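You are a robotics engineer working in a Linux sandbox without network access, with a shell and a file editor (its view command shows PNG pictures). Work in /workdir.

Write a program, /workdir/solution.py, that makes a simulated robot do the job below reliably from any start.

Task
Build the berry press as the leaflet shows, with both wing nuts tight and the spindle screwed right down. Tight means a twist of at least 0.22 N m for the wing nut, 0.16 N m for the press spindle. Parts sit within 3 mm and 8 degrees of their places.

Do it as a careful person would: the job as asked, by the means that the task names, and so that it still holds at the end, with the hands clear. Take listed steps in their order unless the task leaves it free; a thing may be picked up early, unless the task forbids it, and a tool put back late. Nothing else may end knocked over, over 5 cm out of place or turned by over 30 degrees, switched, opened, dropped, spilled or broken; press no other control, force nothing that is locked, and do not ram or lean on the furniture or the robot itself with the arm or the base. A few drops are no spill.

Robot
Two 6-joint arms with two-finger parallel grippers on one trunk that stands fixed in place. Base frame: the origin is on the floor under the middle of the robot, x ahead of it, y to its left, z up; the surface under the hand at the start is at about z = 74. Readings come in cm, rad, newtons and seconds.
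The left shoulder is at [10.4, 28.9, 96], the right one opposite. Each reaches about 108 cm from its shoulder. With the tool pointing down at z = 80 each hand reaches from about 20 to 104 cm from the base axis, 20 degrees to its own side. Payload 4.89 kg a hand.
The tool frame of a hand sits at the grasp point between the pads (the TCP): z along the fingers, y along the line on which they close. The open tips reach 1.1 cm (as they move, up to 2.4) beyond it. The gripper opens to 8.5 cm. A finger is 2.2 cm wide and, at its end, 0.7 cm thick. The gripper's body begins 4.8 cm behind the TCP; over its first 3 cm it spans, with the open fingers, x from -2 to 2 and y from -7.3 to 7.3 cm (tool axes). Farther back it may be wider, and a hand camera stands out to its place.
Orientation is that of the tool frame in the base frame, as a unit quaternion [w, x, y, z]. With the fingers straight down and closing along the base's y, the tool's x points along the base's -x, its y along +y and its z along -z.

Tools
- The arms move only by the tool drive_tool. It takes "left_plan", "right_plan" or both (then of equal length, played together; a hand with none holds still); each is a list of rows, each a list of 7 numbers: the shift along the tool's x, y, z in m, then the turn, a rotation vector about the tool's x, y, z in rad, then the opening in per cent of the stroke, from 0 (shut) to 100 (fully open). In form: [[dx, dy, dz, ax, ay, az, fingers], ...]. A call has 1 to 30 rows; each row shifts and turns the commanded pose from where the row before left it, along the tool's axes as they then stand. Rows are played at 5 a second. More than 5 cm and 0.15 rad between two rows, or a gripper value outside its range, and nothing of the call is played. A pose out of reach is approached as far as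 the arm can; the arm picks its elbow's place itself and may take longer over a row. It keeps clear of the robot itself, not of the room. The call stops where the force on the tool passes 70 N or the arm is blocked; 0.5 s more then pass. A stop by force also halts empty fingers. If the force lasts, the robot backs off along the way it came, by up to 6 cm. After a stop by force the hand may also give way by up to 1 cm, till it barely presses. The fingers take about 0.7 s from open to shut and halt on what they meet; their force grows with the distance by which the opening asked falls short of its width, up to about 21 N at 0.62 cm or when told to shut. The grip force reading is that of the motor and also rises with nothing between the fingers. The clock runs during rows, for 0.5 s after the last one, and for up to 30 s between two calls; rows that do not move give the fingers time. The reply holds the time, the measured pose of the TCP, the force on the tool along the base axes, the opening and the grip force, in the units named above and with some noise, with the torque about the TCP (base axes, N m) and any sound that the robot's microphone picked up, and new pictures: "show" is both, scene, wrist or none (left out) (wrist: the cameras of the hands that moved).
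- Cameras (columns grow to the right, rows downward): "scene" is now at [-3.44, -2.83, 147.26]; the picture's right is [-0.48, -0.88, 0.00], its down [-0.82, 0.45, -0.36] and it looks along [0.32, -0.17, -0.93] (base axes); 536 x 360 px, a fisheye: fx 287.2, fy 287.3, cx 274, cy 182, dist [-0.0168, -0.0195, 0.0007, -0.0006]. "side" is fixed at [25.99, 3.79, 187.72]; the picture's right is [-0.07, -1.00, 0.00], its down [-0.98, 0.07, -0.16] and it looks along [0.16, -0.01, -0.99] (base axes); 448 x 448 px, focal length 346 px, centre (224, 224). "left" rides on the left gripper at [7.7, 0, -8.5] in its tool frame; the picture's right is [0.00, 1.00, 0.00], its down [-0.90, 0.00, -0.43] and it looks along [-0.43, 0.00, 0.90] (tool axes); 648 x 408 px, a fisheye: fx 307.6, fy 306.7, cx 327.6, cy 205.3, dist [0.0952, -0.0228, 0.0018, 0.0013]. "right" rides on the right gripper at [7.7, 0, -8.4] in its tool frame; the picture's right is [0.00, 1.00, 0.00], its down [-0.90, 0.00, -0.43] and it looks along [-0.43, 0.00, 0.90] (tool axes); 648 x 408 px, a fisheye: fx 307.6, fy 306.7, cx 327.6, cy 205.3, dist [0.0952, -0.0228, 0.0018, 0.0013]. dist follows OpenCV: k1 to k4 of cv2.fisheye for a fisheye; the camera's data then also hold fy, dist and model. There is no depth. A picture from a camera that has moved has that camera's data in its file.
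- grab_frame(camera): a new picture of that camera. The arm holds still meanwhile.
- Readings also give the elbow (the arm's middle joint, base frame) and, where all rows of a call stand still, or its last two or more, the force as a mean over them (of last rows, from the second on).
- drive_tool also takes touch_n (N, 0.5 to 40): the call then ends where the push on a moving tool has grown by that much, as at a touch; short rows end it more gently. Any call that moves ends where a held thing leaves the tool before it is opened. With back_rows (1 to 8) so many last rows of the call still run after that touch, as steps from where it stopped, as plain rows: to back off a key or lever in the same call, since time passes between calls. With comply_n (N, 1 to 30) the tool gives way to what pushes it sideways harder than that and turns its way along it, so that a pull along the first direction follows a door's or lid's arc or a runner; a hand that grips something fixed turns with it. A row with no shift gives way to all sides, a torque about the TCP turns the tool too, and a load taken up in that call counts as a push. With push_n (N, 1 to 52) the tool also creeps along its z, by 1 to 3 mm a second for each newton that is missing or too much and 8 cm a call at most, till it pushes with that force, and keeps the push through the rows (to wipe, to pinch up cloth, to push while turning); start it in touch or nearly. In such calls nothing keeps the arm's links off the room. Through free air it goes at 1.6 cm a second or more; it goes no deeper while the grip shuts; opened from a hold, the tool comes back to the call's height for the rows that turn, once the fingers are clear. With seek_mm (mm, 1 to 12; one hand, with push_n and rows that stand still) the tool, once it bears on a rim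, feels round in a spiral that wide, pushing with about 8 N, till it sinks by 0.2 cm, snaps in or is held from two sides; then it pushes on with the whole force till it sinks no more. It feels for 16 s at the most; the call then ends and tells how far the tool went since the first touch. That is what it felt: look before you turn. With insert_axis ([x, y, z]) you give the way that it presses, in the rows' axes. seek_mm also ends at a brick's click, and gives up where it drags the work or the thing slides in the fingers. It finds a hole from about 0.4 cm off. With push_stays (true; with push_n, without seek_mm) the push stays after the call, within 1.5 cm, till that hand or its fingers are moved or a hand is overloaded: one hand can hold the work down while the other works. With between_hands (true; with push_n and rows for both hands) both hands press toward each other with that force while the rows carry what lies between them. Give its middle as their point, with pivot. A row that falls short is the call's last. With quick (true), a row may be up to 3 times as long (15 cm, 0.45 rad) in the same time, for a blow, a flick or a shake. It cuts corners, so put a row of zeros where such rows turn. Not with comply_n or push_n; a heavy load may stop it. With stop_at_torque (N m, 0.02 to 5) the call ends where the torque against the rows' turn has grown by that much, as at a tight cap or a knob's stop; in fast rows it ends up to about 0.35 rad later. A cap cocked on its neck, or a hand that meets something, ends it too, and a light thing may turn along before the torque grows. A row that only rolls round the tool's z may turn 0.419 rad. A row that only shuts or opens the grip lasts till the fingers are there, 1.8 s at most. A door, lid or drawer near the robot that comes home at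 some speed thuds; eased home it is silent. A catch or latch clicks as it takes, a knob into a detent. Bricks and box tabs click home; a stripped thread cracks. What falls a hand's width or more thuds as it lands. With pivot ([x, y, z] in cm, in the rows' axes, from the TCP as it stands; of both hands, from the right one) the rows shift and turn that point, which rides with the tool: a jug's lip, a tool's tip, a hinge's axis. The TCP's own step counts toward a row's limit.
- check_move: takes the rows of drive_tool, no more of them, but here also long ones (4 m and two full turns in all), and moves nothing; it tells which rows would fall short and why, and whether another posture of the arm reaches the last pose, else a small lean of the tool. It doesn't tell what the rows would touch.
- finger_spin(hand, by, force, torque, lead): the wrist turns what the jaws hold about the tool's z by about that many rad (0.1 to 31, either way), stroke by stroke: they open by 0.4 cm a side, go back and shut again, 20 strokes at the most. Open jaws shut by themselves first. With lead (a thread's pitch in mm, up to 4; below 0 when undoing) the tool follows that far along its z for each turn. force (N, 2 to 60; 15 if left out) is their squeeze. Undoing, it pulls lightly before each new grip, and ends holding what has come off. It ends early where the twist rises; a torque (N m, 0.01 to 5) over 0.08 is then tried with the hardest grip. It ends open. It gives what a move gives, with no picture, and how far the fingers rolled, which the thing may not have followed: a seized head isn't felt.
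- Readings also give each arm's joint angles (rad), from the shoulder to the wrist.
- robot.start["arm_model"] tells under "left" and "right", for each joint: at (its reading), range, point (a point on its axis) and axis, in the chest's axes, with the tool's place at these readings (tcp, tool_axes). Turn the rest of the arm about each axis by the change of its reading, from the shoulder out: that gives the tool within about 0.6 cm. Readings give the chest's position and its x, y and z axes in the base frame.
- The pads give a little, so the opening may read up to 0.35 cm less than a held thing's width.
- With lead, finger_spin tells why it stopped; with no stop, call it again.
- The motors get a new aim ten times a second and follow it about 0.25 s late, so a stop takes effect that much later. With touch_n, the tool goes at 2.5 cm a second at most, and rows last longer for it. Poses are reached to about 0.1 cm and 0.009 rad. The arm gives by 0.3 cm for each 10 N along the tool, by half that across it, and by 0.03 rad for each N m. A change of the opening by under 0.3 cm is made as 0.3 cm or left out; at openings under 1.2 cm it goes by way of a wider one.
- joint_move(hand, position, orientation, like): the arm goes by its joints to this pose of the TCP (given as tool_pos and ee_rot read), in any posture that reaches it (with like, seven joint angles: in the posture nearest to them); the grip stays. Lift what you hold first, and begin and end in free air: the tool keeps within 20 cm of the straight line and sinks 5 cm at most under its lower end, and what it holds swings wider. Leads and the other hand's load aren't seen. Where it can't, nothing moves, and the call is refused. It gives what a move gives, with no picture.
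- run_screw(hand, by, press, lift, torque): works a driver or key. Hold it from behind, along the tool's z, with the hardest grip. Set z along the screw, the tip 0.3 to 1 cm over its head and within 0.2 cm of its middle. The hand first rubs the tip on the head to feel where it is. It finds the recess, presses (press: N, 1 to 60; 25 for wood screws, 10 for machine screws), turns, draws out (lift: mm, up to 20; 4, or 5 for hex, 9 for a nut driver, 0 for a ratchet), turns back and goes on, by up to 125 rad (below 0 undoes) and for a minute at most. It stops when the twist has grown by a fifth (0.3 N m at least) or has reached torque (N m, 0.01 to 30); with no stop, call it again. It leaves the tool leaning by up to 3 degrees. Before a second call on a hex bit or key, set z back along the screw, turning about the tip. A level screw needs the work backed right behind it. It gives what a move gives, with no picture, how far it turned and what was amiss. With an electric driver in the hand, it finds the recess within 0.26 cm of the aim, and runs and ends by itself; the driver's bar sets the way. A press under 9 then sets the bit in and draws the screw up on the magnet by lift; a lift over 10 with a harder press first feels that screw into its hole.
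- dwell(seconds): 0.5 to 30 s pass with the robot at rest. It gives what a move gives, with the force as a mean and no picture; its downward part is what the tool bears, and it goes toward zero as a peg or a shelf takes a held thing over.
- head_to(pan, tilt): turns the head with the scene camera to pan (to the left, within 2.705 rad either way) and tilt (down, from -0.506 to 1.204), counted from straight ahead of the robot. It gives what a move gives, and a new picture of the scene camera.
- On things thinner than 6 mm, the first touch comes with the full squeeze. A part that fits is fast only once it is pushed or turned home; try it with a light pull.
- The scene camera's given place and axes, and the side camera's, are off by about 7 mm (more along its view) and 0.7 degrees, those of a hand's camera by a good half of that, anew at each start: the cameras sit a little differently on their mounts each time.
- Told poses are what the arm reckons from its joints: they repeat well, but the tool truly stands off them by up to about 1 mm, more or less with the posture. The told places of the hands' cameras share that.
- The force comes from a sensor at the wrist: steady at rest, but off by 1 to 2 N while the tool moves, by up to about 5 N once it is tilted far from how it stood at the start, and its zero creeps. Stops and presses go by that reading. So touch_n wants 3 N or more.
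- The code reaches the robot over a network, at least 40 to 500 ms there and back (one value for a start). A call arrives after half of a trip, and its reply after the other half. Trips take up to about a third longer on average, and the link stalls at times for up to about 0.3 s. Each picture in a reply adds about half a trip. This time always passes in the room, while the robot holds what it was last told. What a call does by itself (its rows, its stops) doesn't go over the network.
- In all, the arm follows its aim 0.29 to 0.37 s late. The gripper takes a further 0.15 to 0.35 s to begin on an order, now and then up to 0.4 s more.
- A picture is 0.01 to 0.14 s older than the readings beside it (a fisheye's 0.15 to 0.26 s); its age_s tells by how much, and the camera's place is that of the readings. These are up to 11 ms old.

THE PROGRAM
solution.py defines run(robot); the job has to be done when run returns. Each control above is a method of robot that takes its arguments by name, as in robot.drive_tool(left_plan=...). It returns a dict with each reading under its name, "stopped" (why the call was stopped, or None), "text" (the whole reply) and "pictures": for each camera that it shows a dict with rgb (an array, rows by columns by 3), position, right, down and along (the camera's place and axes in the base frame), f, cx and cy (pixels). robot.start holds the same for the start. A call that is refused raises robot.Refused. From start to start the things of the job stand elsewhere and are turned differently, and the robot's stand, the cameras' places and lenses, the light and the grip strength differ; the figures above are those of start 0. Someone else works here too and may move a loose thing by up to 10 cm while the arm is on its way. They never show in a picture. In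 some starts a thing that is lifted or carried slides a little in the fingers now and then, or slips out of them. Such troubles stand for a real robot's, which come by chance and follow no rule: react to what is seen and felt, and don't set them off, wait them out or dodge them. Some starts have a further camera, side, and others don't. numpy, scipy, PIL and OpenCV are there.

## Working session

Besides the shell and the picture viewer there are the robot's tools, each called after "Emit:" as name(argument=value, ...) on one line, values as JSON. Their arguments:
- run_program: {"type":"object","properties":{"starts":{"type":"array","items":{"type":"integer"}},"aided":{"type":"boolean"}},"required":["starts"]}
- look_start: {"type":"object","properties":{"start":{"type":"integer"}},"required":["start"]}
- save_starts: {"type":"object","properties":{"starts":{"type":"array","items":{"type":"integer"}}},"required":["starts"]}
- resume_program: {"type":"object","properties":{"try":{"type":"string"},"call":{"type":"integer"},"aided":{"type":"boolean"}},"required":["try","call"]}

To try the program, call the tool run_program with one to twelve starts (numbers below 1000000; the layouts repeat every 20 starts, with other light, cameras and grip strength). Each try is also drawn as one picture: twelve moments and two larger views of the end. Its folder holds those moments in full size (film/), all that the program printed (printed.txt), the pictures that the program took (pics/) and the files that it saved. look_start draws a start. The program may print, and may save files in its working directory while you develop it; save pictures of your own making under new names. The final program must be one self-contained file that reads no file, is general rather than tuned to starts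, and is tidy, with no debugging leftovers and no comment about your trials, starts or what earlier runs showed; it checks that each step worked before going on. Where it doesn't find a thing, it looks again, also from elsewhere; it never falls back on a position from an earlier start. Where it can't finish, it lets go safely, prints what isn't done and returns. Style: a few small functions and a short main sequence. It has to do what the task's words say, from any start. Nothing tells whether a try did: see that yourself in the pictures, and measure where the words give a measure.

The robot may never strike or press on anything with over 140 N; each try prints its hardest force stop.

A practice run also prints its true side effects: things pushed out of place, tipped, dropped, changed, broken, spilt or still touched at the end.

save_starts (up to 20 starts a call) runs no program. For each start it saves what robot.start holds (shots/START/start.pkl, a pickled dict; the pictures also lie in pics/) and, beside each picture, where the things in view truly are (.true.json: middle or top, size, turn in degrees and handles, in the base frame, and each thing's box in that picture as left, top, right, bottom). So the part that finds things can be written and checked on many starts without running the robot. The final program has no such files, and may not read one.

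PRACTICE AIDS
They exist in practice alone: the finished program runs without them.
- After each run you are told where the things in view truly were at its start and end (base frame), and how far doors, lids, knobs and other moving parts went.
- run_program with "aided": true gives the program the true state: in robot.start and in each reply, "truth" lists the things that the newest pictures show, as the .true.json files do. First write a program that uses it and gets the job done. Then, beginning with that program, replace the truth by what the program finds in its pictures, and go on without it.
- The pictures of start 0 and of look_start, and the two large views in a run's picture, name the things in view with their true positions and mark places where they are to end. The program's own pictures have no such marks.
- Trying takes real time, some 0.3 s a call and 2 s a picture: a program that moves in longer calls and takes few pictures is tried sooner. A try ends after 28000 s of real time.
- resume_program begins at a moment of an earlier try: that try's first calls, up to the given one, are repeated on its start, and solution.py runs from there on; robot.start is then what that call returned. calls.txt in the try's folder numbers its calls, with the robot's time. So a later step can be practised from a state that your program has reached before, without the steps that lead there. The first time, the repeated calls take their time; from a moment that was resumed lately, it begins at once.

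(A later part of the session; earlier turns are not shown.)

View /workdir/dev/a.png

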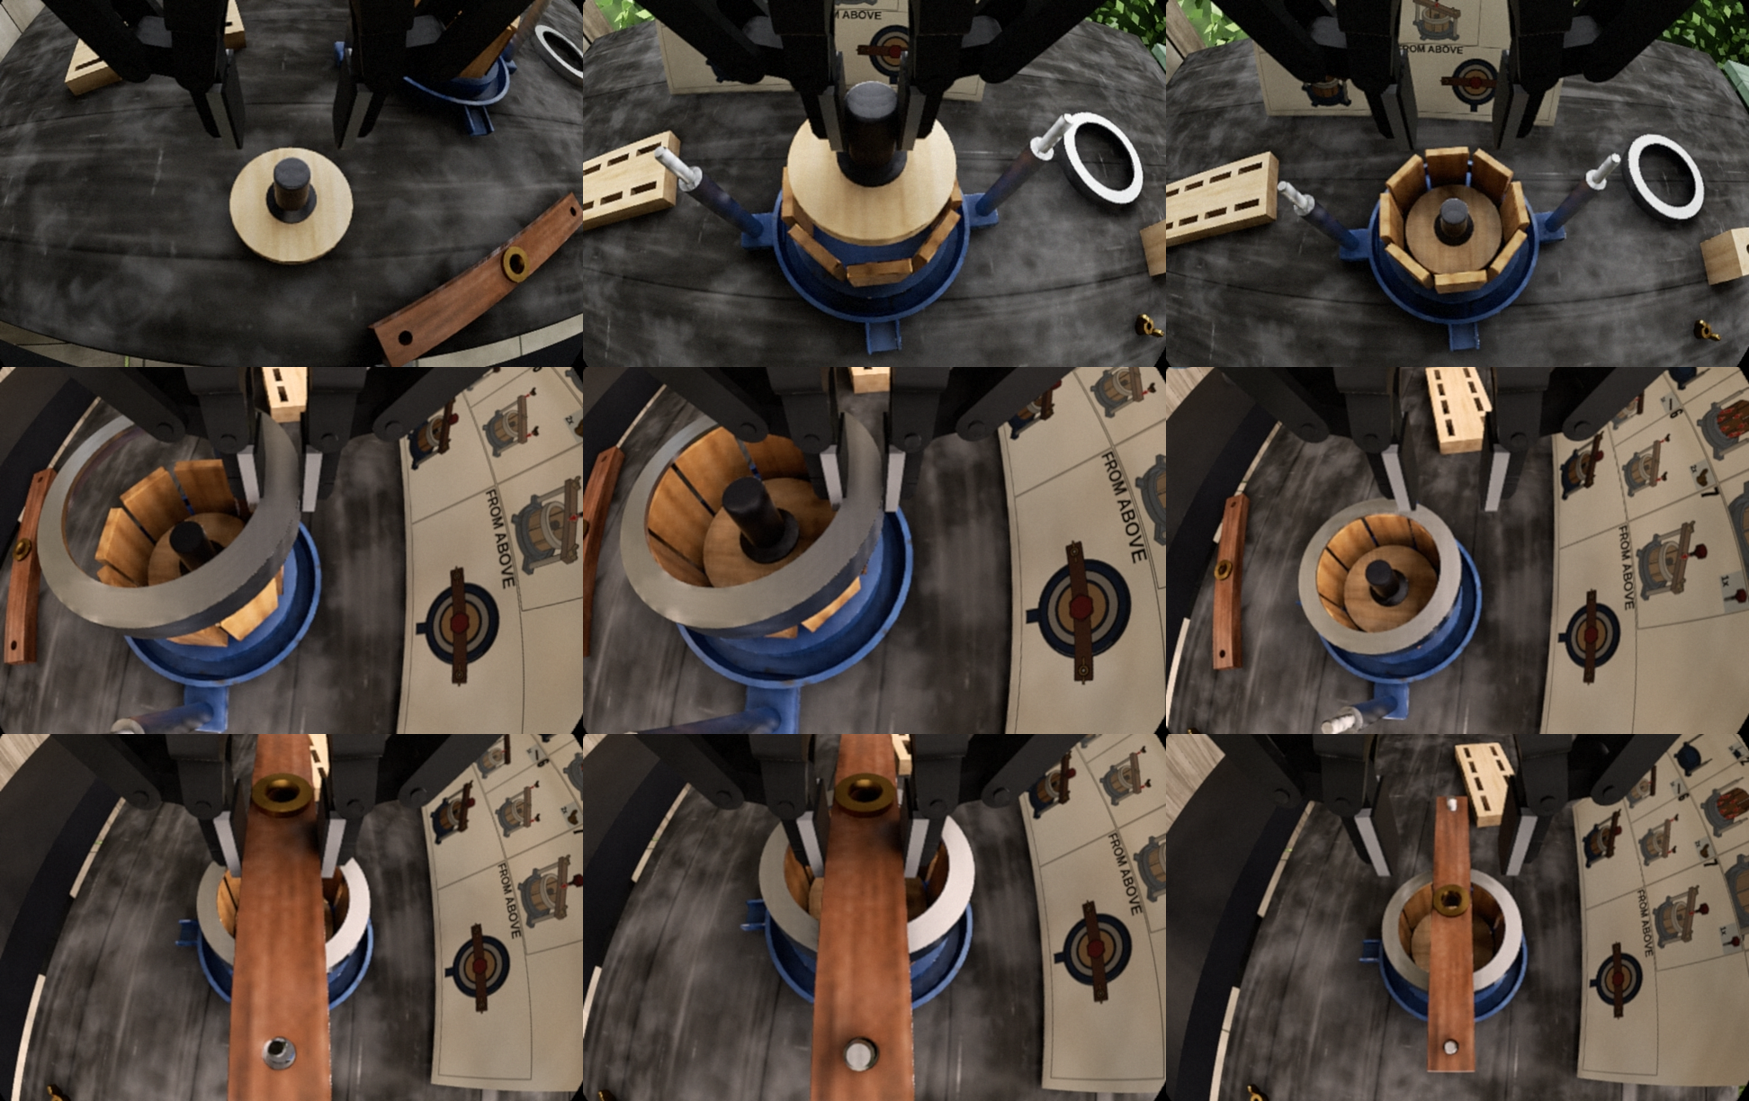

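```bash
cd /workdir && ls . dev src runs && cat src/a_geom.py src/b_vision.py
```

```text
.:
dev
pics
runs
shots
solution.py
src
start0

dev:
a.png
b.png
ba.py
base.py
base2.py
dv.py
e1.py
e2.py
e3.py
e4.py
fix_left.pkl
fix_right.pkl
list.py
m1.py
m2.py
m_scene0.png
m_scene1.png
m_side0.png
m_side1.png
mont.py
t1.py
t2.py
t3.py
vis0.py
x0.py
x1.py

runs:
002_start0
003_start0
004_start0
005_start0
006_start0
007_start0

src:
a_geom.py
b_vision.py
c_shapes.py
d_hand.py
"""Builds the berry press: staves, plate, hoop, beam, wing nuts, spindle.

Lengths are in cm, angles in rad, and poses are 4 x 4 matrices in the base frame.
"""
import cv2
import numpy as np
from numpy.linalg import inv, norm
from scipy.ndimage import grey_dilation, map_coordinates
from scipy.optimize import least_squares
from scipy.spatial.transform import Rotation

X, Y, Z = np.eye(3)
PI = np.pi
TABLE = 74.0


class Failed(Exception):
    """A step could not be done."""


# ---------------------------------------------------------------- poses

def shift(by):
    pose = np.eye(4)
    pose[:3, 3] = by
    return pose


def turn(rotvec):
    pose = np.eye(4)
    pose[:3, :3] = Rotation.from_rotvec(rotvec).as_matrix()
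    return pose


def nudge(change):
    return shift(change[:3]) @ turn(change[3:])


def level(position, yaw=0.0):
    return shift(position) @ turn(yaw * Z)


def at(pose):
    return pose[:3, 3].copy()


def yaw_of(pose):
    return np.arctan2(-pose[0, 1], pose[1, 1])


def rotvec_of(pose):
    return Rotation.from_matrix(pose[:3, :3]).as_rotvec()


def apply(pose, points):
    return np.asarray(points) @ pose[:3, :3].T + pose[:3, 3]


def wrap(angle, period=2 * PI):
    return (angle + period / 2) % period - period / 2


def unit(vectors):
    return vectors / (norm(vectors, axis=-1, keepdims=True) + 1e-12)


def pointing(position, yaw=0.0, pitch=0.0):
    """A tool pose with the fingers down; a positive pitch lowers the camera's side."""
    return level(position, yaw) @ turn((PI - pitch) * Y)


def raised(pose, height):
    return shift((height - pose[2, 3]) * Z) @ pose


def tip_reach(opening):
    """How far the finger tips stand out beyond the TCP."""
    return np.sqrt(5.7 ** 2 - (opening / 2 - 0.55) ** 2) - 3.3


# ---------------------------------------------------------------- pictures

class View:
    """A picture of a hand camera, with the camera's pose corrected by its mount."""

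    def __init__(self, picture, tool, opening, mount):
        self.rgb, self.tool, self.opening = picture["rgb"], tool, opening
        self.smooth = cv2.GaussianBlur((self.rgb / np.float32(255)) ** 2.2, (0, 0), 0.6)
        self.focal = np.array([picture["f"], picture["fy"]])
        self.centre = np.array([picture["cx"], picture["cy"]])
        self.bulge = np.r_[np.array(picture["dist"])[::-1], 1.0]
        axes = np.column_stack([picture["right"], picture["down"], picture["along"]])
        self.told = shift(picture["position"]) @ turn(Rotation.from_matrix(axes).as_rotvec())
        self.pose = self.told @ mount

    def project(self, points):
        local = apply(inv(self.pose), points)
        angle = np.arctan2(norm(local[..., :2], axis=-1), local[..., 2])
        radius = angle * np.polyval(self.bulge, np.minimum(angle, 1.3) ** 2)
        return unit(local[..., :2]) * radius[..., None] * self.focal + self.centre

    def shows(self, points):
        """Which points lie in the picture and not behind the gripper."""
        pixel = self.project(points)
        seen = np.all((pixel > 3) & (pixel < np.array(self.rgb.shape[1::-1]) - 4), axis=-1)
        eye = apply(inv(self.tool), at(self.pose))
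        rays = apply(inv(self.tool), points) - eye
        for x in (-1.1, 0.0, 1.2):
            part = (x - eye[0]) / np.minimum(rays[..., 0], -1e-6)
            out = abs(eye[1] + part * rays[..., 1]) - self.opening / 2
            up = tip_reach(self.opening) - eye[2] - part * rays[..., 2]
            finger = (out > 0.03) & (up > -0.1) & ((out < 1.4) | (up > 3.9))
            seen &= ~((part < 1) & (finger | (up > 7)))
        return seen


def edge_peaks(view, edges, pose, reach):
    """Searches across each of the edges for steps in colour.

    Gives the visible edge points, their pixels and normals, and for each half pixel
    along a normal the strength of a step there and its exact offset.
    """
    edges = edges[view.shows(apply(pose, edges[:, :3]))]
    points = edges[:, :3]
    pixel = view.project(apply(pose, points))
    along = unit(view.project(apply(pose, points + 0.01 * edges[:, 3:6])) - pixel)
    normal = along[:, ::-1] * [-1, 1]
    bright = np.sign(np.sum(normal * (view.project(apply(pose, points + 0.01 * edges[:, 6:])) - pixel), 1))
    steps = np.arange(-reach - 3, reach + 3.1, 0.5)
    spots = pixel[:, None] + steps[:, None] * normal[:, None]
    light = np.stack([map_coordinates(view.smooth[..., c], [spots[..., 1], spots[..., 0]], order=1, mode="nearest")
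                      for c in range(3)], -1)
    tone = 255 * light ** (1 / 2.2)
    change = tone[:, 4:] - tone[:, :-4]
    contrast = norm(change, axis=-1) * (change.sum(-1) * bright[:, None] >= 0)
    slope = norm(light[:, 4:] - light[:, :-4], axis=-1)
    before, here, after = slope[:, :-4], slope[:, 2:-2], slope[:, 4:]
    is_peak = (here >= slope[:, 1:-3]) & (here > slope[:, 3:-1]) & (here >= before) & (here > after)
    strength = is_peak * (1 - np.exp(-(contrast[:, 2:-2] / 22) ** 2))
    offset = steps[4:-4] + (after - before) / np.maximum(2 * (2 * here - before - after), 1e-9)
    return points, pixel, normal, strength, np.where(is_peak, offset, 0)


def pixel_rates(view, pose, points, normal):
    """How far each edge point moves along its normal for each of six changes of pose."""
    pixel = view.project(apply(pose, points))
    return np.column_stack([np.sum(normal * (view.project(apply(pose @ nudge(1e-4 * step), points)) - pixel), 1)
                            for step in np.eye(6)]) / 1e-4


def nearest_edges(view, edges, pose, reach):
    """The visible edge points, the pixels of the nearest steps, their normals and strengths."""
    points, pixel, normal, strength, offset = edge_peaks(view, edges, pose, reach)
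    best = np.arange(len(points)), np.argmax(strength / (1 + (offset / reach) ** 2), axis=1)
    return points, pixel + offset[best][:, None] * normal, normal, strength[best]


def outline(shape, view, pose):
    return shape(apply(inv(pose), at(view.pose)))


def scan(views, shape, pose, slack):
    """Tries many poses within about the slack, and gives the one with most edges on steps."""
    rates, strengths, reach = [], [], 40
    for view in views:
        points, _, normal, strength, _ = edge_peaks(view, outline(shape, view, pose), pose, reach)
        rates.append(pixel_rates(view, pose, points, normal) * slack)
        strengths.append(strength)
    rates, strengths = np.vstack(rates), np.vstack(strengths)
    rng, best = np.random.default_rng(0), np.zeros((1, 6))
    for spread, blur in ((1.0, 4.0), (0.4, 3.0), (0.2, 2.0), (0.08, 1.5), (0.04, 1.5)):
        cone = -abs(np.arange(-blur, blur + 0.1, 0.5))[None] / blur
        field = np.pad(grey_dilation(strengths, structure=cone), ((0, 0), (1, 1)))
        trials = best[rng.integers(len(best), size=2500)]
        trials = trials + rng.normal(size=trials.shape) * spread * rng.uniform(0.2, 1.3, (2500, 1)) * (slack > 0)
        trials = np.vstack([best, trials])
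        cell = np.clip(np.rint(2 * trials @ rates.T).astype(int) + 2 * reach + 1, 0, 4 * reach + 2)
        score = field[np.arange(len(rates)), cell].sum(1) / max(len(rates), 1) - 0.004 * np.sum(trials ** 2, 1)
        best = trials[np.argsort(-score)[:40]]
    return pose @ nudge(best[0] * slack)


def fit(views, shape, guess, slack):
    """The pose near the guess at which the shape's edges match the views, and the share that match.

    The slack tells how far off the guess may be along and about each of the shape's axes.
    """
    slack = np.array(slack, float)
    pose = scan(views, shape, scan(views, shape, guess, slack), slack / 3)
    for reach, scale in ((3, 1.5), (2, 0.8), (2, 0.5), (2, 0.4)):
        rates, gaps, strengths = [], [], []
        for view in views:
            points, found, normal, strength = nearest_edges(view, outline(shape, view, pose), pose, reach)
            rates.append(pixel_rates(view, pose, points, normal) * slack)
            gaps.append(np.sum(normal * (found - view.project(apply(pose, points))), 1))
            strengths.append(strength)
        rates, gaps, strengths = np.vstack(rates), np.hstack(gaps), np.hstack(strengths)
        gone = inv(guess) @ pose
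        gone = np.r_[at(gone), rotvec_of(gone)] * slack / (slack ** 2 + 1e-12)
        step = np.zeros(6)
        for _ in range(6):
            weighted = rates.T * strengths / (scale ** 2 + (gaps - rates @ step) ** 2)
            step = np.linalg.solve(weighted @ rates + np.eye(6), weighted @ gaps - gone)
        pose = pose @ nudge(step * slack)
    return pose, np.sum((strengths > 0.3) & (abs(gaps - rates @ step) < 0.9)) / max(len(gaps), 25)
```

```bash
cd /workdir && cat src/c_shapes.py src/d_hand.py dev/x0.py dev/x1.py
```

```text
# ---------------------------------------------------------------- the parts' edges
# An edge point is a row: its place, the edge's direction, and the way to its brighter side (or zeros).
# A shape gives a part's edge points in the part's own frame, as seen from the eye.

def line(start, end, count, bright=(0, 0, 0)):
    start, end = np.array(start, float), np.array(end, float)
    points = start + np.linspace(0, 1, count + 2)[1:-1, None] * (end - start)
    return np.hstack([points, np.tile(np.r_[unit(end - start), bright], (count, 1))])


def circle(centre, radius, count, inside=0):
    """inside is 1 where the inside is the brighter side, -1 where it is the darker."""
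    angle = np.arange(count) * 2 * PI / count
    out = np.column_stack([np.cos(angle), np.sin(angle), 0 * angle])
    return np.hstack([centre + radius * out, np.cross(Z, out), -inside * out])


def rectangle(centre, half_x, half_y, counts, inside=0):
    x, y = half_x * X, half_y * Y
    return np.vstack([line(centre + s * a - b, centre + s * a + b, count, -inside * s * a)
                      for a, b, count in ((y, x, counts[0]), (x, y, counts[1])) for s in (1, -1)])


def flanks(eye, foot, radius, height, count):
    """The two outlines of an upright cylinder."""
    toward = (eye - foot) * [1, 1, 0]
    cos = min(radius / (norm(toward) + 1e-9), 1.0)
    feet = [foot + radius * (cos * unit(toward) + s * np.sqrt(1 - cos ** 2) * np.cross(Z, unit(toward)))
            for s in (1, -1)]
    return np.vstack([line(point, point + height * Z, count) for point in feet])


def placed(pose, edges):
    return np.hstack([apply(pose, edges[:, :3]), edges[:, 3:6] @ pose[:3, :3].T, edges[:, 6:] @ pose[:3, :3].T])


# The pan's origin is the middle of its platform, with the posts on its x axis.
PLATFORM, POST, SHOULDER, STUD_TOP = 3.4, 10.4, 8.8, 11.8
SLOTS = [turn(k * PI / 4 * Z) @ level(5.21 * X, PI / 2) for k in range(8)]
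RACK_PLACES = [shift([x, y, 7.3]) for y in (2.6, -2.6) for x in (-7.5, -2.5, 2.5, 7.5)]


def slot_edges(eye):
    return np.vstack([placed(slot, rectangle(0 * Z, 1.85, 0.45, (8, 2), -1)) for slot in SLOTS])


def frame_edges(eye):
    """The pan's rim and posts."""
    edges = [circle(-0.69 * Z, 8.5, 50, 1), circle(-0.69 * Z, 8.1, 50, -1)]
    for foot in (POST * X, -POST * X):
        edges += [flanks(eye, foot, 0.8, SHOULDER, 10), circle(foot + SHOULDER * Z, 0.8, 14),
                  flanks(eye, foot + SHOULDER * Z, 0.4, 3, 6)]
    return np.vstack(edges)


def pan_edges(eye):
    return np.vstack([slot_edges(eye)[::2], frame_edges(eye)])


def rack_edges(eye):
    return rectangle(2.35 * Z, 10.4, 4.4, (30, 16), 1)


def stave_edges(eye):
    """A stave seen edge on. Its origin is where it is gripped, 1.3 below the middle of its top."""
    near = np.sign(eye[0])
    across = [line([x * near, -0.36, z], [x * near, 0.36, z], 8) for x, z in ((1.8, -6.63), (1.8, 1.23), (-1.76, 1.27))]
    return np.vstack(across + [line([1.75 * near, y, -6.7], [1.75 * near, y, 1.3], 14) for y in (0.4, -0.4)])


def plate_edges(eye):
    return np.vstack([circle(1.35 * Z, 4.37, 70, 1), circle(1.45 * Z, 1.83, 24, -1), circle(5.55 * Z, 1.05, 16)])


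def hoop_edges(eye):
    return np.vstack([circle(1.8 * Z, 6.36, 70, 1), circle(1.8 * Z, 4.91, 60, -1)])


def beam_edges(eye):
    return np.vstack([rectangle(1.75 * Z, 11.98, 1.48, (30, 4), 1), circle(2.17 * Z, 0.78, 14, -1),
                      circle(2.17 * Z, 1.34, 18)] + [circle([x, 0, 1.75], 0.49, 14, -1) for x in (POST, -POST)])


def nut_edges(eye):
    return np.vstack([circle(1.26 * Z, 0.43, 14, -1), circle(1.26 * Z, 0.85, 20)]
                     + [rectangle(np.array([x, 0, 2.13]), 0.42, 0.19, (3, 1)) for x in (1.6, -1.6)])


def block_edges(eye):
    return np.vstack([circle(5.6 * Z, 0.71, 16, -1), rectangle(5.6 * Z, 2.8, 2.8, (10, 10), 1)])


# ---------------------------------------------------------------- the arms

TRAVEL = 101.0


class Hand:
    """One arm: its readings, the pose it was last told (aim) and its camera's mount."""

    def __init__(self, robot, side):
        self.robot, self.side = robot, side
        self.axis = np.array(robot.start["arm_model"][side]["point"][0][:2])
        self.mount, self.grip = np.eye(4), 100.0
        self.read(robot.start)
        self.aim = self.pose

    def read(self, reply):
        w, x, y, z = reply[self.side + "_ee_rot"]
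        self.pose = shift(reply[self.side + "_tool_pos"]) @ turn(Rotation.from_quat([x, y, z, w]).as_rotvec())
        self.opening = reply[self.side + "_gripper_width"]
        self.force = np.array(reply.get(self.side + "_mean force", reply[self.side + "_ft_force"]))
        self.moment = np.array(reply[self.side + "_moment"])
        self.reply = reply

    def bearing(self, pose):
        """The tool's yaw at which the wrist is in the middle of its range there."""
        return np.arctan2(pose[1, 3] - self.axis[1], pose[0, 3] - self.axis[0])

    def roll(self, pose):
        return wrap(yaw_of(pose) - self.bearing(pose))

    def rows(self, poses, step=4.5):
        """Rows from the aim through the poses, turning the way that the wrist can go."""
        rows, last = [], self.aim
        for start, end in zip([self.aim, *poses], poses):
            swing = self.bearing(end) + self.roll(end) - self.bearing(start) - self.roll(start)
            lean = rotvec_of(inv(turn(swing * Z) @ start) @ end)
            count = int(max(norm(at(end) - at(start)) / step, (abs(swing) + norm(lean)) / 0.145)) + 1
            for part in np.arange(1, count + 1) / count:
                pose = turn(part * swing * Z) @ start @ turn(part * lean)
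                pose[:3, 3] = at(start) + part * (at(end) - at(start))
                change, last = inv(last) @ pose, pose
                rows.append([*at(change) / 100, *rotvec_of(change), self.grip])
        return np.array(rows).tolist()

    def play(self, rows, **options):
        """Plays rows, and tells whether they ran to their end."""
        for first in range(0, len(rows), 30):
            self.read(self.robot.drive_tool(**{self.side + "_plan": rows[first:first + 30]}, **options))
            if self.reply["stopped"]:
                self.aim = self.pose
                return False
        return True

    def move(self, *poses, step=4.5, **options):
        """Goes through the poses, and tells whether it got to the last one."""
        ran = self.play(self.rows(poses, step), **options)
        there = ran and norm(at(self.pose) - at(poses[-1])) < 0.5
        self.aim = poses[-1] if there else self.pose
        miss = inv(self.aim) @ self.pose
        self.aim = self.aim @ nudge(0.3 * np.r_[at(miss), rotvec_of(miss)])
        return there

    def travel(self, pose, height=TRAVEL):
        """Goes up, across above everything on the table, and down."""
        return self.move(raised(self.aim, max(height, self.aim[2, 3])), raised(pose, max(height, pose[2, 3])), pose)

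    def jaws(self, opening):
        self.grip = float(np.clip(100 * opening / 8.5, 0, 100))
        self.play([[0.0] * 6 + [self.grip]])

    def look(self):
        picture = self.robot.grab_frame(camera=self.side)["pictures"][self.side]
        return View(picture, self.pose, self.opening, self.mount)


np.set_printoptions(precision=2, suppress=True, linewidth=200)
def six(T): return np.r_[at(T), np.degrees(rotvec_of(T))].round(2)
def hands(robot):
    if 'arm_model' not in robot.start: robot.start['arm_model'] = {'left': {'point': [[6, 42, 0]]}, 'right': {'point': [[6, -42, 0]]}}
    L, R = Hand(robot, 'left'), Hand(robot, 'right')
    L.mount = nudge(np.array([0.0333, 0.047, 0.7564, -0.002147, 0.001297, 0.005174]))
    R.mount = nudge(np.array([-0.2937, -0.0989, 0.6695, -0.004138, 0.007962, -0.005179]))
    L.pan = level([46.698, -0.814, 77.39], np.radians(-84.355)); R.pan = level([46.706, -0.822, 77.43], np.radians(-83.91))
    for h in (L, R): h.grip = 0.0 if robot.start[h.side + '_grip_force'] > 10 else min(100, h.opening / 8.5 * 100)
    return L, R
def truth(h, *names):
    r = h.robot.grab_frame(camera=h.side)
    for t in r['truth']:
        if t['name'] in names: print('   T', t['name'], t['centre'], t['yaw'], t['tilt'], t['foot_top_z'])
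def easy(h, pose, grasp):
    return min((pose, pose @ turn(PI * Z)), key=lambda p: abs(h.roll(p @ grasp)))
def pick(h, pose, grasp, opening):
    h.grip = opening / 8.5 * 100
    h.travel(shift(3 * Z) @ pose @ grasp); h.move(pose @ grasp, step=1); h.jaws(0)
    held = inv(h.pose) @ pose; print('width', h.opening)
    h.move(shift(3 * Z) @ h.aim, step=1)
    return held
def put(h, shape, held, goal, entry, hover, slack):
    for i in range(4):
        if i: h.move(shift(hover * Z) @ goal @ inv(held), step=2)
        else: h.travel(shift(hover * Z) @ goal @ inv(held))
        T, q = fit([h.look()], shape, h.pose @ held, slack); print('  slid', six(inv(h.pose @ held) @ T), round(q, 2))
        if q > .5: held = inv(h.pose) @ T
        h.move(shift((entry + .4) * Z) @ goal @ inv(held), step=2)
        h.move(shift(-.3 * Z) @ goal @ inv(held), step=.3, touch_n=4)
        e = inv(goal) @ h.pose @ held; print('  at', six(e), h.force)
        if e[2, 3] < .25: return True
def run(robot):
    L, R = hands(robot)
    R.move(pointing([45, -40, 102]))
    for p, yaw, pit in [([23.5, -34.4, 76.5], 0, 0), ([23.5, -34.4, 76.5], 1.5, 0), ([23.5, -34.4, 76.5], -1.2, 0), ([25.1, -43.7, 76.5], 0, 0), ([25.1, -43.7, 76.5], 2.8, 0), ([25.1, -43.7, 101], 0, 0), ([20, -40, 76.5], 0, 0), ([29, -47, 77.5], -1, -.6), ([29, -47, 77.5], 2.14, .6), ([29, -47, 77.5], -1, 0), ([29, -47, 77.5], 0, .6), ([18, 0, 76.5], 0, 0)]:
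        g = pointing(p, yaw, pit); r = robot.check_move(right_plan=R.rows([raised(g, 101), g], 50))
        print(p, yaw, pit, {k: v for k, v in r.items()})
    rack = level([49.93, 31.65, 74], np.radians(-75.04))
    for place, k in zip(RACK_PLACES, (0, 4, 1, 2, 3, 5, 6, 7)):
        grasp = pointing([0, 0, 0], 0, .5 if k % 4 == 0 else 0) @ shift(-1.2 * Z)
        held = pick(L, easy(L, rack @ place, grasp), grasp, 2.6)
        put(L, stave_edges, held, easy(L, L.pan @ SLOTS[k] @ shift(4.7 * Z), grasp), 2, 9, [.3, .05, .3, .005, .1, .005])
        L.jaws(1.8); L.move(shift(4 * Z) @ L.aim)
    truth(L, 'oak stave')
    grasp = pointing(5.8 * Z); pl = level([28, 23, 74]); L.grip = 47
    for z in (20, 14, 8, 4):
        L.travel(shift(z * Z) @ pl @ grasp, 0); r = robot.grab_frame(camera='left'); c = [t['centre'] for t in r['truth'] if t['name'] == 'pressing plate']; print(z, c)
    pl = level([*c[0][:2], 74]); L.travel(shift(6 * Z) @ pl @ grasp, 0); pl, q = fit([L.look()], plate_edges, pl, [.5, .5, 0, 0, 0, 0]); print(six(pl), q)
    held = pick(L, pl, grasp, 4)
    put(L, plate_edges, held, level(at(L.pan)), 6, 8, [.2, .05, .3, .01, .1, 0]); L.jaws(3.4); L.move(shift(12 * Z) @ L.aim); truth(L, 'pressing plate')
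    L.travel(pointing([45, 40, 102]))
    grasp = pointing([0, -5.6, 2.9]); hp = level([54.25, -29.38, 74])
    held = pick(R, hp, grasp, 3.5)
    put(R, hoop_edges, held, easy(R, R.pan @ shift(4.6 * Z), grasp), 1.5, 4, [.2, .05, .3, .03, .05, 0]); truth(R, 'steel hoop'); R.jaws(2.8); R.move(shift(10 * Z) @ R.aim, step=2); truth(R, 'steel hoop', 'oak stave')
    grasp = pointing([-2.5, 0, 2.6]); bm = level([23.68, -.93, 74], np.radians(111.44))
    held = pick(R, easy(R, bm, grasp), grasp, 5)
    put(R, beam_edges, held, easy(R, R.pan @ shift(SHOULDER * Z), grasp), 3, 4.5, [.3, .05, .3, .005, .05, .01]); truth(R, 'press beam'); R.jaws(4.5); R.move(shift(10 * Z) @ R.aim, step=2); truth(R, 'press beam')
```

```bash
cd /workdir && cat dev/dv.py dev/ba.py dev/mont.py dev/vis0.py; tail -5 runs/007_start0/calls.txt; ls runs/007_start0
```

```text
import sys, glob, json, pickle, time
from PIL import Image
src = ''.join(open(f).read() for f in sorted(glob.glob('/workdir/src/*.py')))
exec(compile(src, 'solution', 'exec'))
np.set_printoptions(precision=3, suppress=True, linewidth=200)
def loadpic(path):
    d = json.load(open(path.replace('.png', '.json'))); d['rgb'] = np.array(Image.open(path).convert('RGB')); return d
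def mkview(path, opening, mount, start=0):
    side = 'left' if 'left' in path else 'right'
    st = pickle.load(open(f'/workdir/shots/{start}/start.pkl', 'rb'))
    tool0 = pointing(st[side + '_tool_pos']); v0 = View(st['pictures'][side], tool0, 8.5, np.eye(4))
    v = View(loadpic(path), tool0, opening, mount); v.tool = v.told @ inv(v0.told) @ tool0
    return v
def draw(view, shape, pose, size=480, pad=25, guess=None):
    e = outline(shape, view, pose)
    pts, found, normal, st = nearest_edges(view, e, pose, 2)
    uv = view.project(apply(pose, pts)); gap = np.sum(normal * (found - uv), 1)
    if len(uv) == 0: uv = np.array([[0, 0], [647, 407.]]); gap = st = np.zeros(2)
    lo, hi = uv.min(0) - pad, uv.max(0) + pad; c = (lo + hi) / 2; s = size / max(hi - lo)
    M = np.array([[-s, 0, size / 2 + s * c[0]], [0, -s, size / 2 + s * c[1]]])
    im = cv2.warpAffine((255 * (view.rgb / 255) ** .75).astype(np.uint8), M, (size, size), flags=cv2.INTER_CUBIC)
    for p, g, t in zip(uv, gap, st):
        q = M @ np.r_[p, 1]; cv2.circle(im, tuple(np.rint(q * 16).astype(int)), 24, (0, 255, 0) if t > .3 and abs(g) < .9 else (255, 0, 255), -1, cv2.LINE_AA, 4)
    return im
def label(im, t):
    cv2.putText(im, t, (3, 14), 0, .45, (0, 0, 0), 3); cv2.putText(im, t, (3, 14), 0, .45, (255, 255, 0), 1); return im
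def save(name, ims, cols=4):
    h = max(i.shape[0] for i in ims); w = max(i.shape[1] for i in ims)
    M = np.zeros((h * ((len(ims) + cols - 1) // cols), w * min(cols, len(ims)), 3), np.uint8)
    for k, i in enumerate(ims):
        if i.ndim == 2: i = np.dstack([i] * 3)
        M[(k // cols) * h:(k // cols) * h + i.shape[0], (k % cols) * w:(k % cols) * w + i.shape[1]] = i
    Image.fromarray(M).save('/workdir/dev/' + name)
def six(T): return np.r_[at(T), np.degrees(rotvec_of(T))].round(2)
from vis0 import *
from scipy.optimize import least_squares
from scipy.ndimage import map_coordinates
np.set_printoptions(precision=3, suppress=True, linewidth=200)
log = pickle.load(open('../runs/003_start0/log.pkl', 'rb'))
def model(x, g):
    # x: cx, cy, z, yaw; g: r_in, r_out, halfw
    P, N = [], []
    for k in range(8):
        a = x[3] + k * np.pi / 4; e = np.array([np.cos(a), np.sin(a), 0]); t = np.array([-e[1], e[0], 0])
        for s in np.linspace(-1.5, 1.5, 9):
            P += [g[0] * e + s * t, g[1] * e + s * t]; N += [e, -e]
        for s in (-.15, 0, .15):
            m = (g[0] + g[1]) / 2 + s
            P += [m * e + g[2] * t, m * e - g[2] * t]; N += [-t, t]
    return np.array(P) + x[:3], np.array(N)
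def edges(v, P, N, reach, lin=True):
    uv = v.project(P); T = np.cross(N, [0, 0, 1.]); t = v.project(P + .01 * T) - uv; t /= np.linalg.norm(t, axis=1)[:, None]
    n = np.c_[-t[:, 1], t[:, 0]]; n *= np.sign((n * (v.project(P + .01 * N) - uv)).sum(1))[:, None]
    s = np.arange(-reach - 1, reach + 1.01, .25); q = uv[:, None] + s[None, :, None] * n[:, None]
    im = v.rgb[..., 2].astype(float)
    if lin: im = 255 * (im / 255) ** GAM
    im = cv2.GaussianBlur(im, (0, 0), .6)
    pr = map_coordinates(im, [q[..., 1], q[..., 0]], order=1)
    g = pr[:, :-8] - pr[:, 8:]; s = s[4:-4]; i = g.argmax(1); top = g.max(1)
    w = np.clip(g - .6 * top[:, None], 0, None) * (abs(s[None] - s[i][:, None]) < 2)
    d = (w * s).sum(1) / (w.sum(1) + 1e-9)
    return uv + d[:, None] * n, n, (top > .4 * np.median(top)) & (i > 0) & (i < len(s) - 1)
import sys
GAM = float(sys.argv[1])
for side in ('left', 'right'):
    V = [View(l['pic']) for l in log if l['side'] == side and l['tag'] in ('pan', 'closed')]
    x = np.r_[45.4, -1, 77.4, np.radians(-84), 4.6, 5.5, 1.9, np.zeros(6)]
    # centre from blue blob
    v = V[13]; m = ((v.rgb[..., 2].astype(int) - v.rgb[..., 0]) > 25).astype(np.uint8)
    m = cv2.morphologyEx(m, cv2.MORPH_CLOSE, np.ones((25, 25))); m = cv2.morphologyEx(m, cv2.MORPH_OPEN, cv2.getStructuringElement(2, (121, 121)))
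    yy, xx = np.nonzero(m); x[:2] = v.on_level(np.array([xx.mean(), yy.mean()]), 77)[:2]
    for reach in (9, 7, 5, 3, 2, 2):
        obs = []
        for v in V:
            v.mount(x[7:]); obs.append(edges(v, *model(x[:4], x[4:7]), reach))
        def res(x, sep=False):
            P, N = model(x[:4], x[4:7]); r = [((v.mount(x[7:]).project(P) - o[0]) * o[1]).sum(1)[o[2]] for v, o in zip(V, obs)]
            return r if sep else np.concatenate(r)
        x = least_squares(res, x, loss='cauchy', f_scale=max(.3, reach / 5)).x
    print(side, x[:3], np.degrees(x[3]), x[4:7], x[7:10], np.degrees(x[10:]))
    print(np.array([np.median(abs(r)) for r in res(x, True)]))
    pickle.dump(x[7:], open(f'fix_{side}.pkl', 'wb'))
    for v, o in zip(V, obs):
        v.mount(x[7:])
        s = least_squares(lambda y: ((v.project(model(y, x[4:7])[0]) - o[0]) * o[1]).sum(1)[o[2]], x[:4], loss='cauchy', f_scale=.3)
        print('  ', v.p0, (s.x - x[:4])[:3] * 10, np.degrees(s.x[3] - x[3]).round(2), np.median(abs(s.fun)).round(2), o[2].sum())
import sys
from PIL import Image
# usage: mont.py out cols scale rot files...
out,cols,sc,rot=sys.argv[1],int(sys.argv[2]),float(sys.argv[3]),int(sys.argv[4])
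ims=[Image.open(f).convert('RGB') for f in sys.argv[5:]]
ims=[i.rotate(rot).resize((int(i.width*sc),int(i.height*sc)),Image.LANCZOS) for i in ims]
w=max(i.width for i in ims);h=max(i.height for i in ims)
M=Image.new('RGB',(w*cols,h*((len(ims)+cols-1)//cols)))
for k,i in enumerate(ims): M.paste(i,((k%cols)*w,(k//cols)*h))
M.save(out)
import numpy as np, cv2, json, pickle
from scipy.spatial.transform import Rotation as Rot
from PIL import Image
class View:
    def __init__(s, pic, fix=np.zeros(6)):
        s.pic = pic; s.rgb = pic['rgb']
        A = np.array([pic['right'], pic['down'], pic['along']], float).T
        u, _, vt = np.linalg.svd(A); s.A0 = u @ vt; s.p0 = np.array(pic['position'], float)
        s.f = np.array([pic['f'], pic.get('fy', pic['f'])]); s.c = np.array([pic['cx'], pic['cy']])
        s.k = pic.get('dist') if pic.get('model') == 'fisheye' else None
        s.mount(fix)
    def mount(s, fix):
        s.p = s.p0 + s.A0 @ fix[:3]; s.A = s.A0 @ Rot.from_rotvec(fix[3:6]).as_matrix(); return s
    def project(s, P):
        q = (np.asarray(P, float) - s.p) @ s.A
        r = np.hypot(q[..., 0], q[..., 1]) + 1e-9
        t = np.arctan2(r, q[..., 2])
        if s.k is None: d = np.tan(np.minimum(t, 1.5))
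        else:
            t2 = t * t; k = s.k; d = t * (1 + t2 * (k[0] + t2 * (k[1] + t2 * (k[2] + t2 * k[3]))))
        return q[..., :2] * (d / r)[..., None] * s.f + s.c
    def ray(s, uv):
        m = (np.asarray(uv, float) - s.c) / s.f; d = np.linalg.norm(m, axis=-1) + 1e-9
        if s.k is None: t = np.arctan(d)
        else:
            t = d.copy(); k = s.k
            for _ in range(12):
                t2 = t * t; t = d / (1 + t2 * (k[0] + t2 * (k[1] + t2 * (k[2] + t2 * k[3]))))
        return np.concatenate([m * (np.sin(t) / d)[..., None], np.cos(t)[..., None]], -1) @ s.A.T
    def on_level(s, uv, z):
        d = s.ray(uv); return s.p + d * ((z - s.p[2]) / d[..., 2])[..., None]
    def plane(s, o, ex, ey, half, res):
        g = np.arange(-half, half + 1e-9, res)
        P = np.asarray(o, float) + g[None, :, None] * np.asarray(ex, float) + g[:, None, None] * np.asarray(ey, float)
        uv = s.project(P).astype(np.float32)
        return cv2.remap(s.rgb, uv[..., 0], uv[..., 1], cv2.INTER_CUBIC)
def load(path):
    d = json.load(open(path.replace('.png', '.json'))); d['rgb'] = np.array(Image.open(path).convert('RGB')); return d
def grid(im, half, res, step=1):
    im = im.copy(); ov = im.copy()
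    for t in np.arange(-np.floor(half), half + 1e-6, step):
        i = int(round((t + half) / res)); c = (255, 0, 255) if abs(t) < 1e-6 else (0, 255, 0)
        cv2.line(ov, (i, 0), (i, im.shape[0]), c, 1); cv2.line(ov, (0, i), (im.shape[1], i), c, 1)
    im = cv2.addWeighted(im, .7, ov, .3, 0)
    for t in np.arange(-np.floor(half), half + 1e-6, 1):
        i = int(round((t + half) / res))
        cv2.putText(im, '%d' % t, (i + 2, 12), 0, .4, (255, 255, 0)); cv2.putText(im, '%d' % t, (2, i - 2), 0, .4, (255, 255, 0))
    return im
def save(name, ims, cols=3):
    h = max(i.shape[0] for i in ims); w = max(i.shape[1] for i in ims)
    M = np.zeros((h * ((len(ims) + cols - 1) // cols), w * min(cols, len(ims)), 3), np.uint8)
    for k, i in enumerate(ims):
        if i.ndim == 2: i = np.dstack([i] * 3)
        M[(k // cols) * h:(k // cols) * h + i.shape[0], (k % cols) * w:(k % cols) * w + i.shape[1]] = i
    Image.fromarray(M).save(name)
140 243.9 s drive_tool
141 244.2 s grab_frame
142 245.7 s drive_tool
143 247.7 s drive_tool
144 247.9 s grab_frame
calls.txt
film
film.png
pics
printed.txt
solution.py
```

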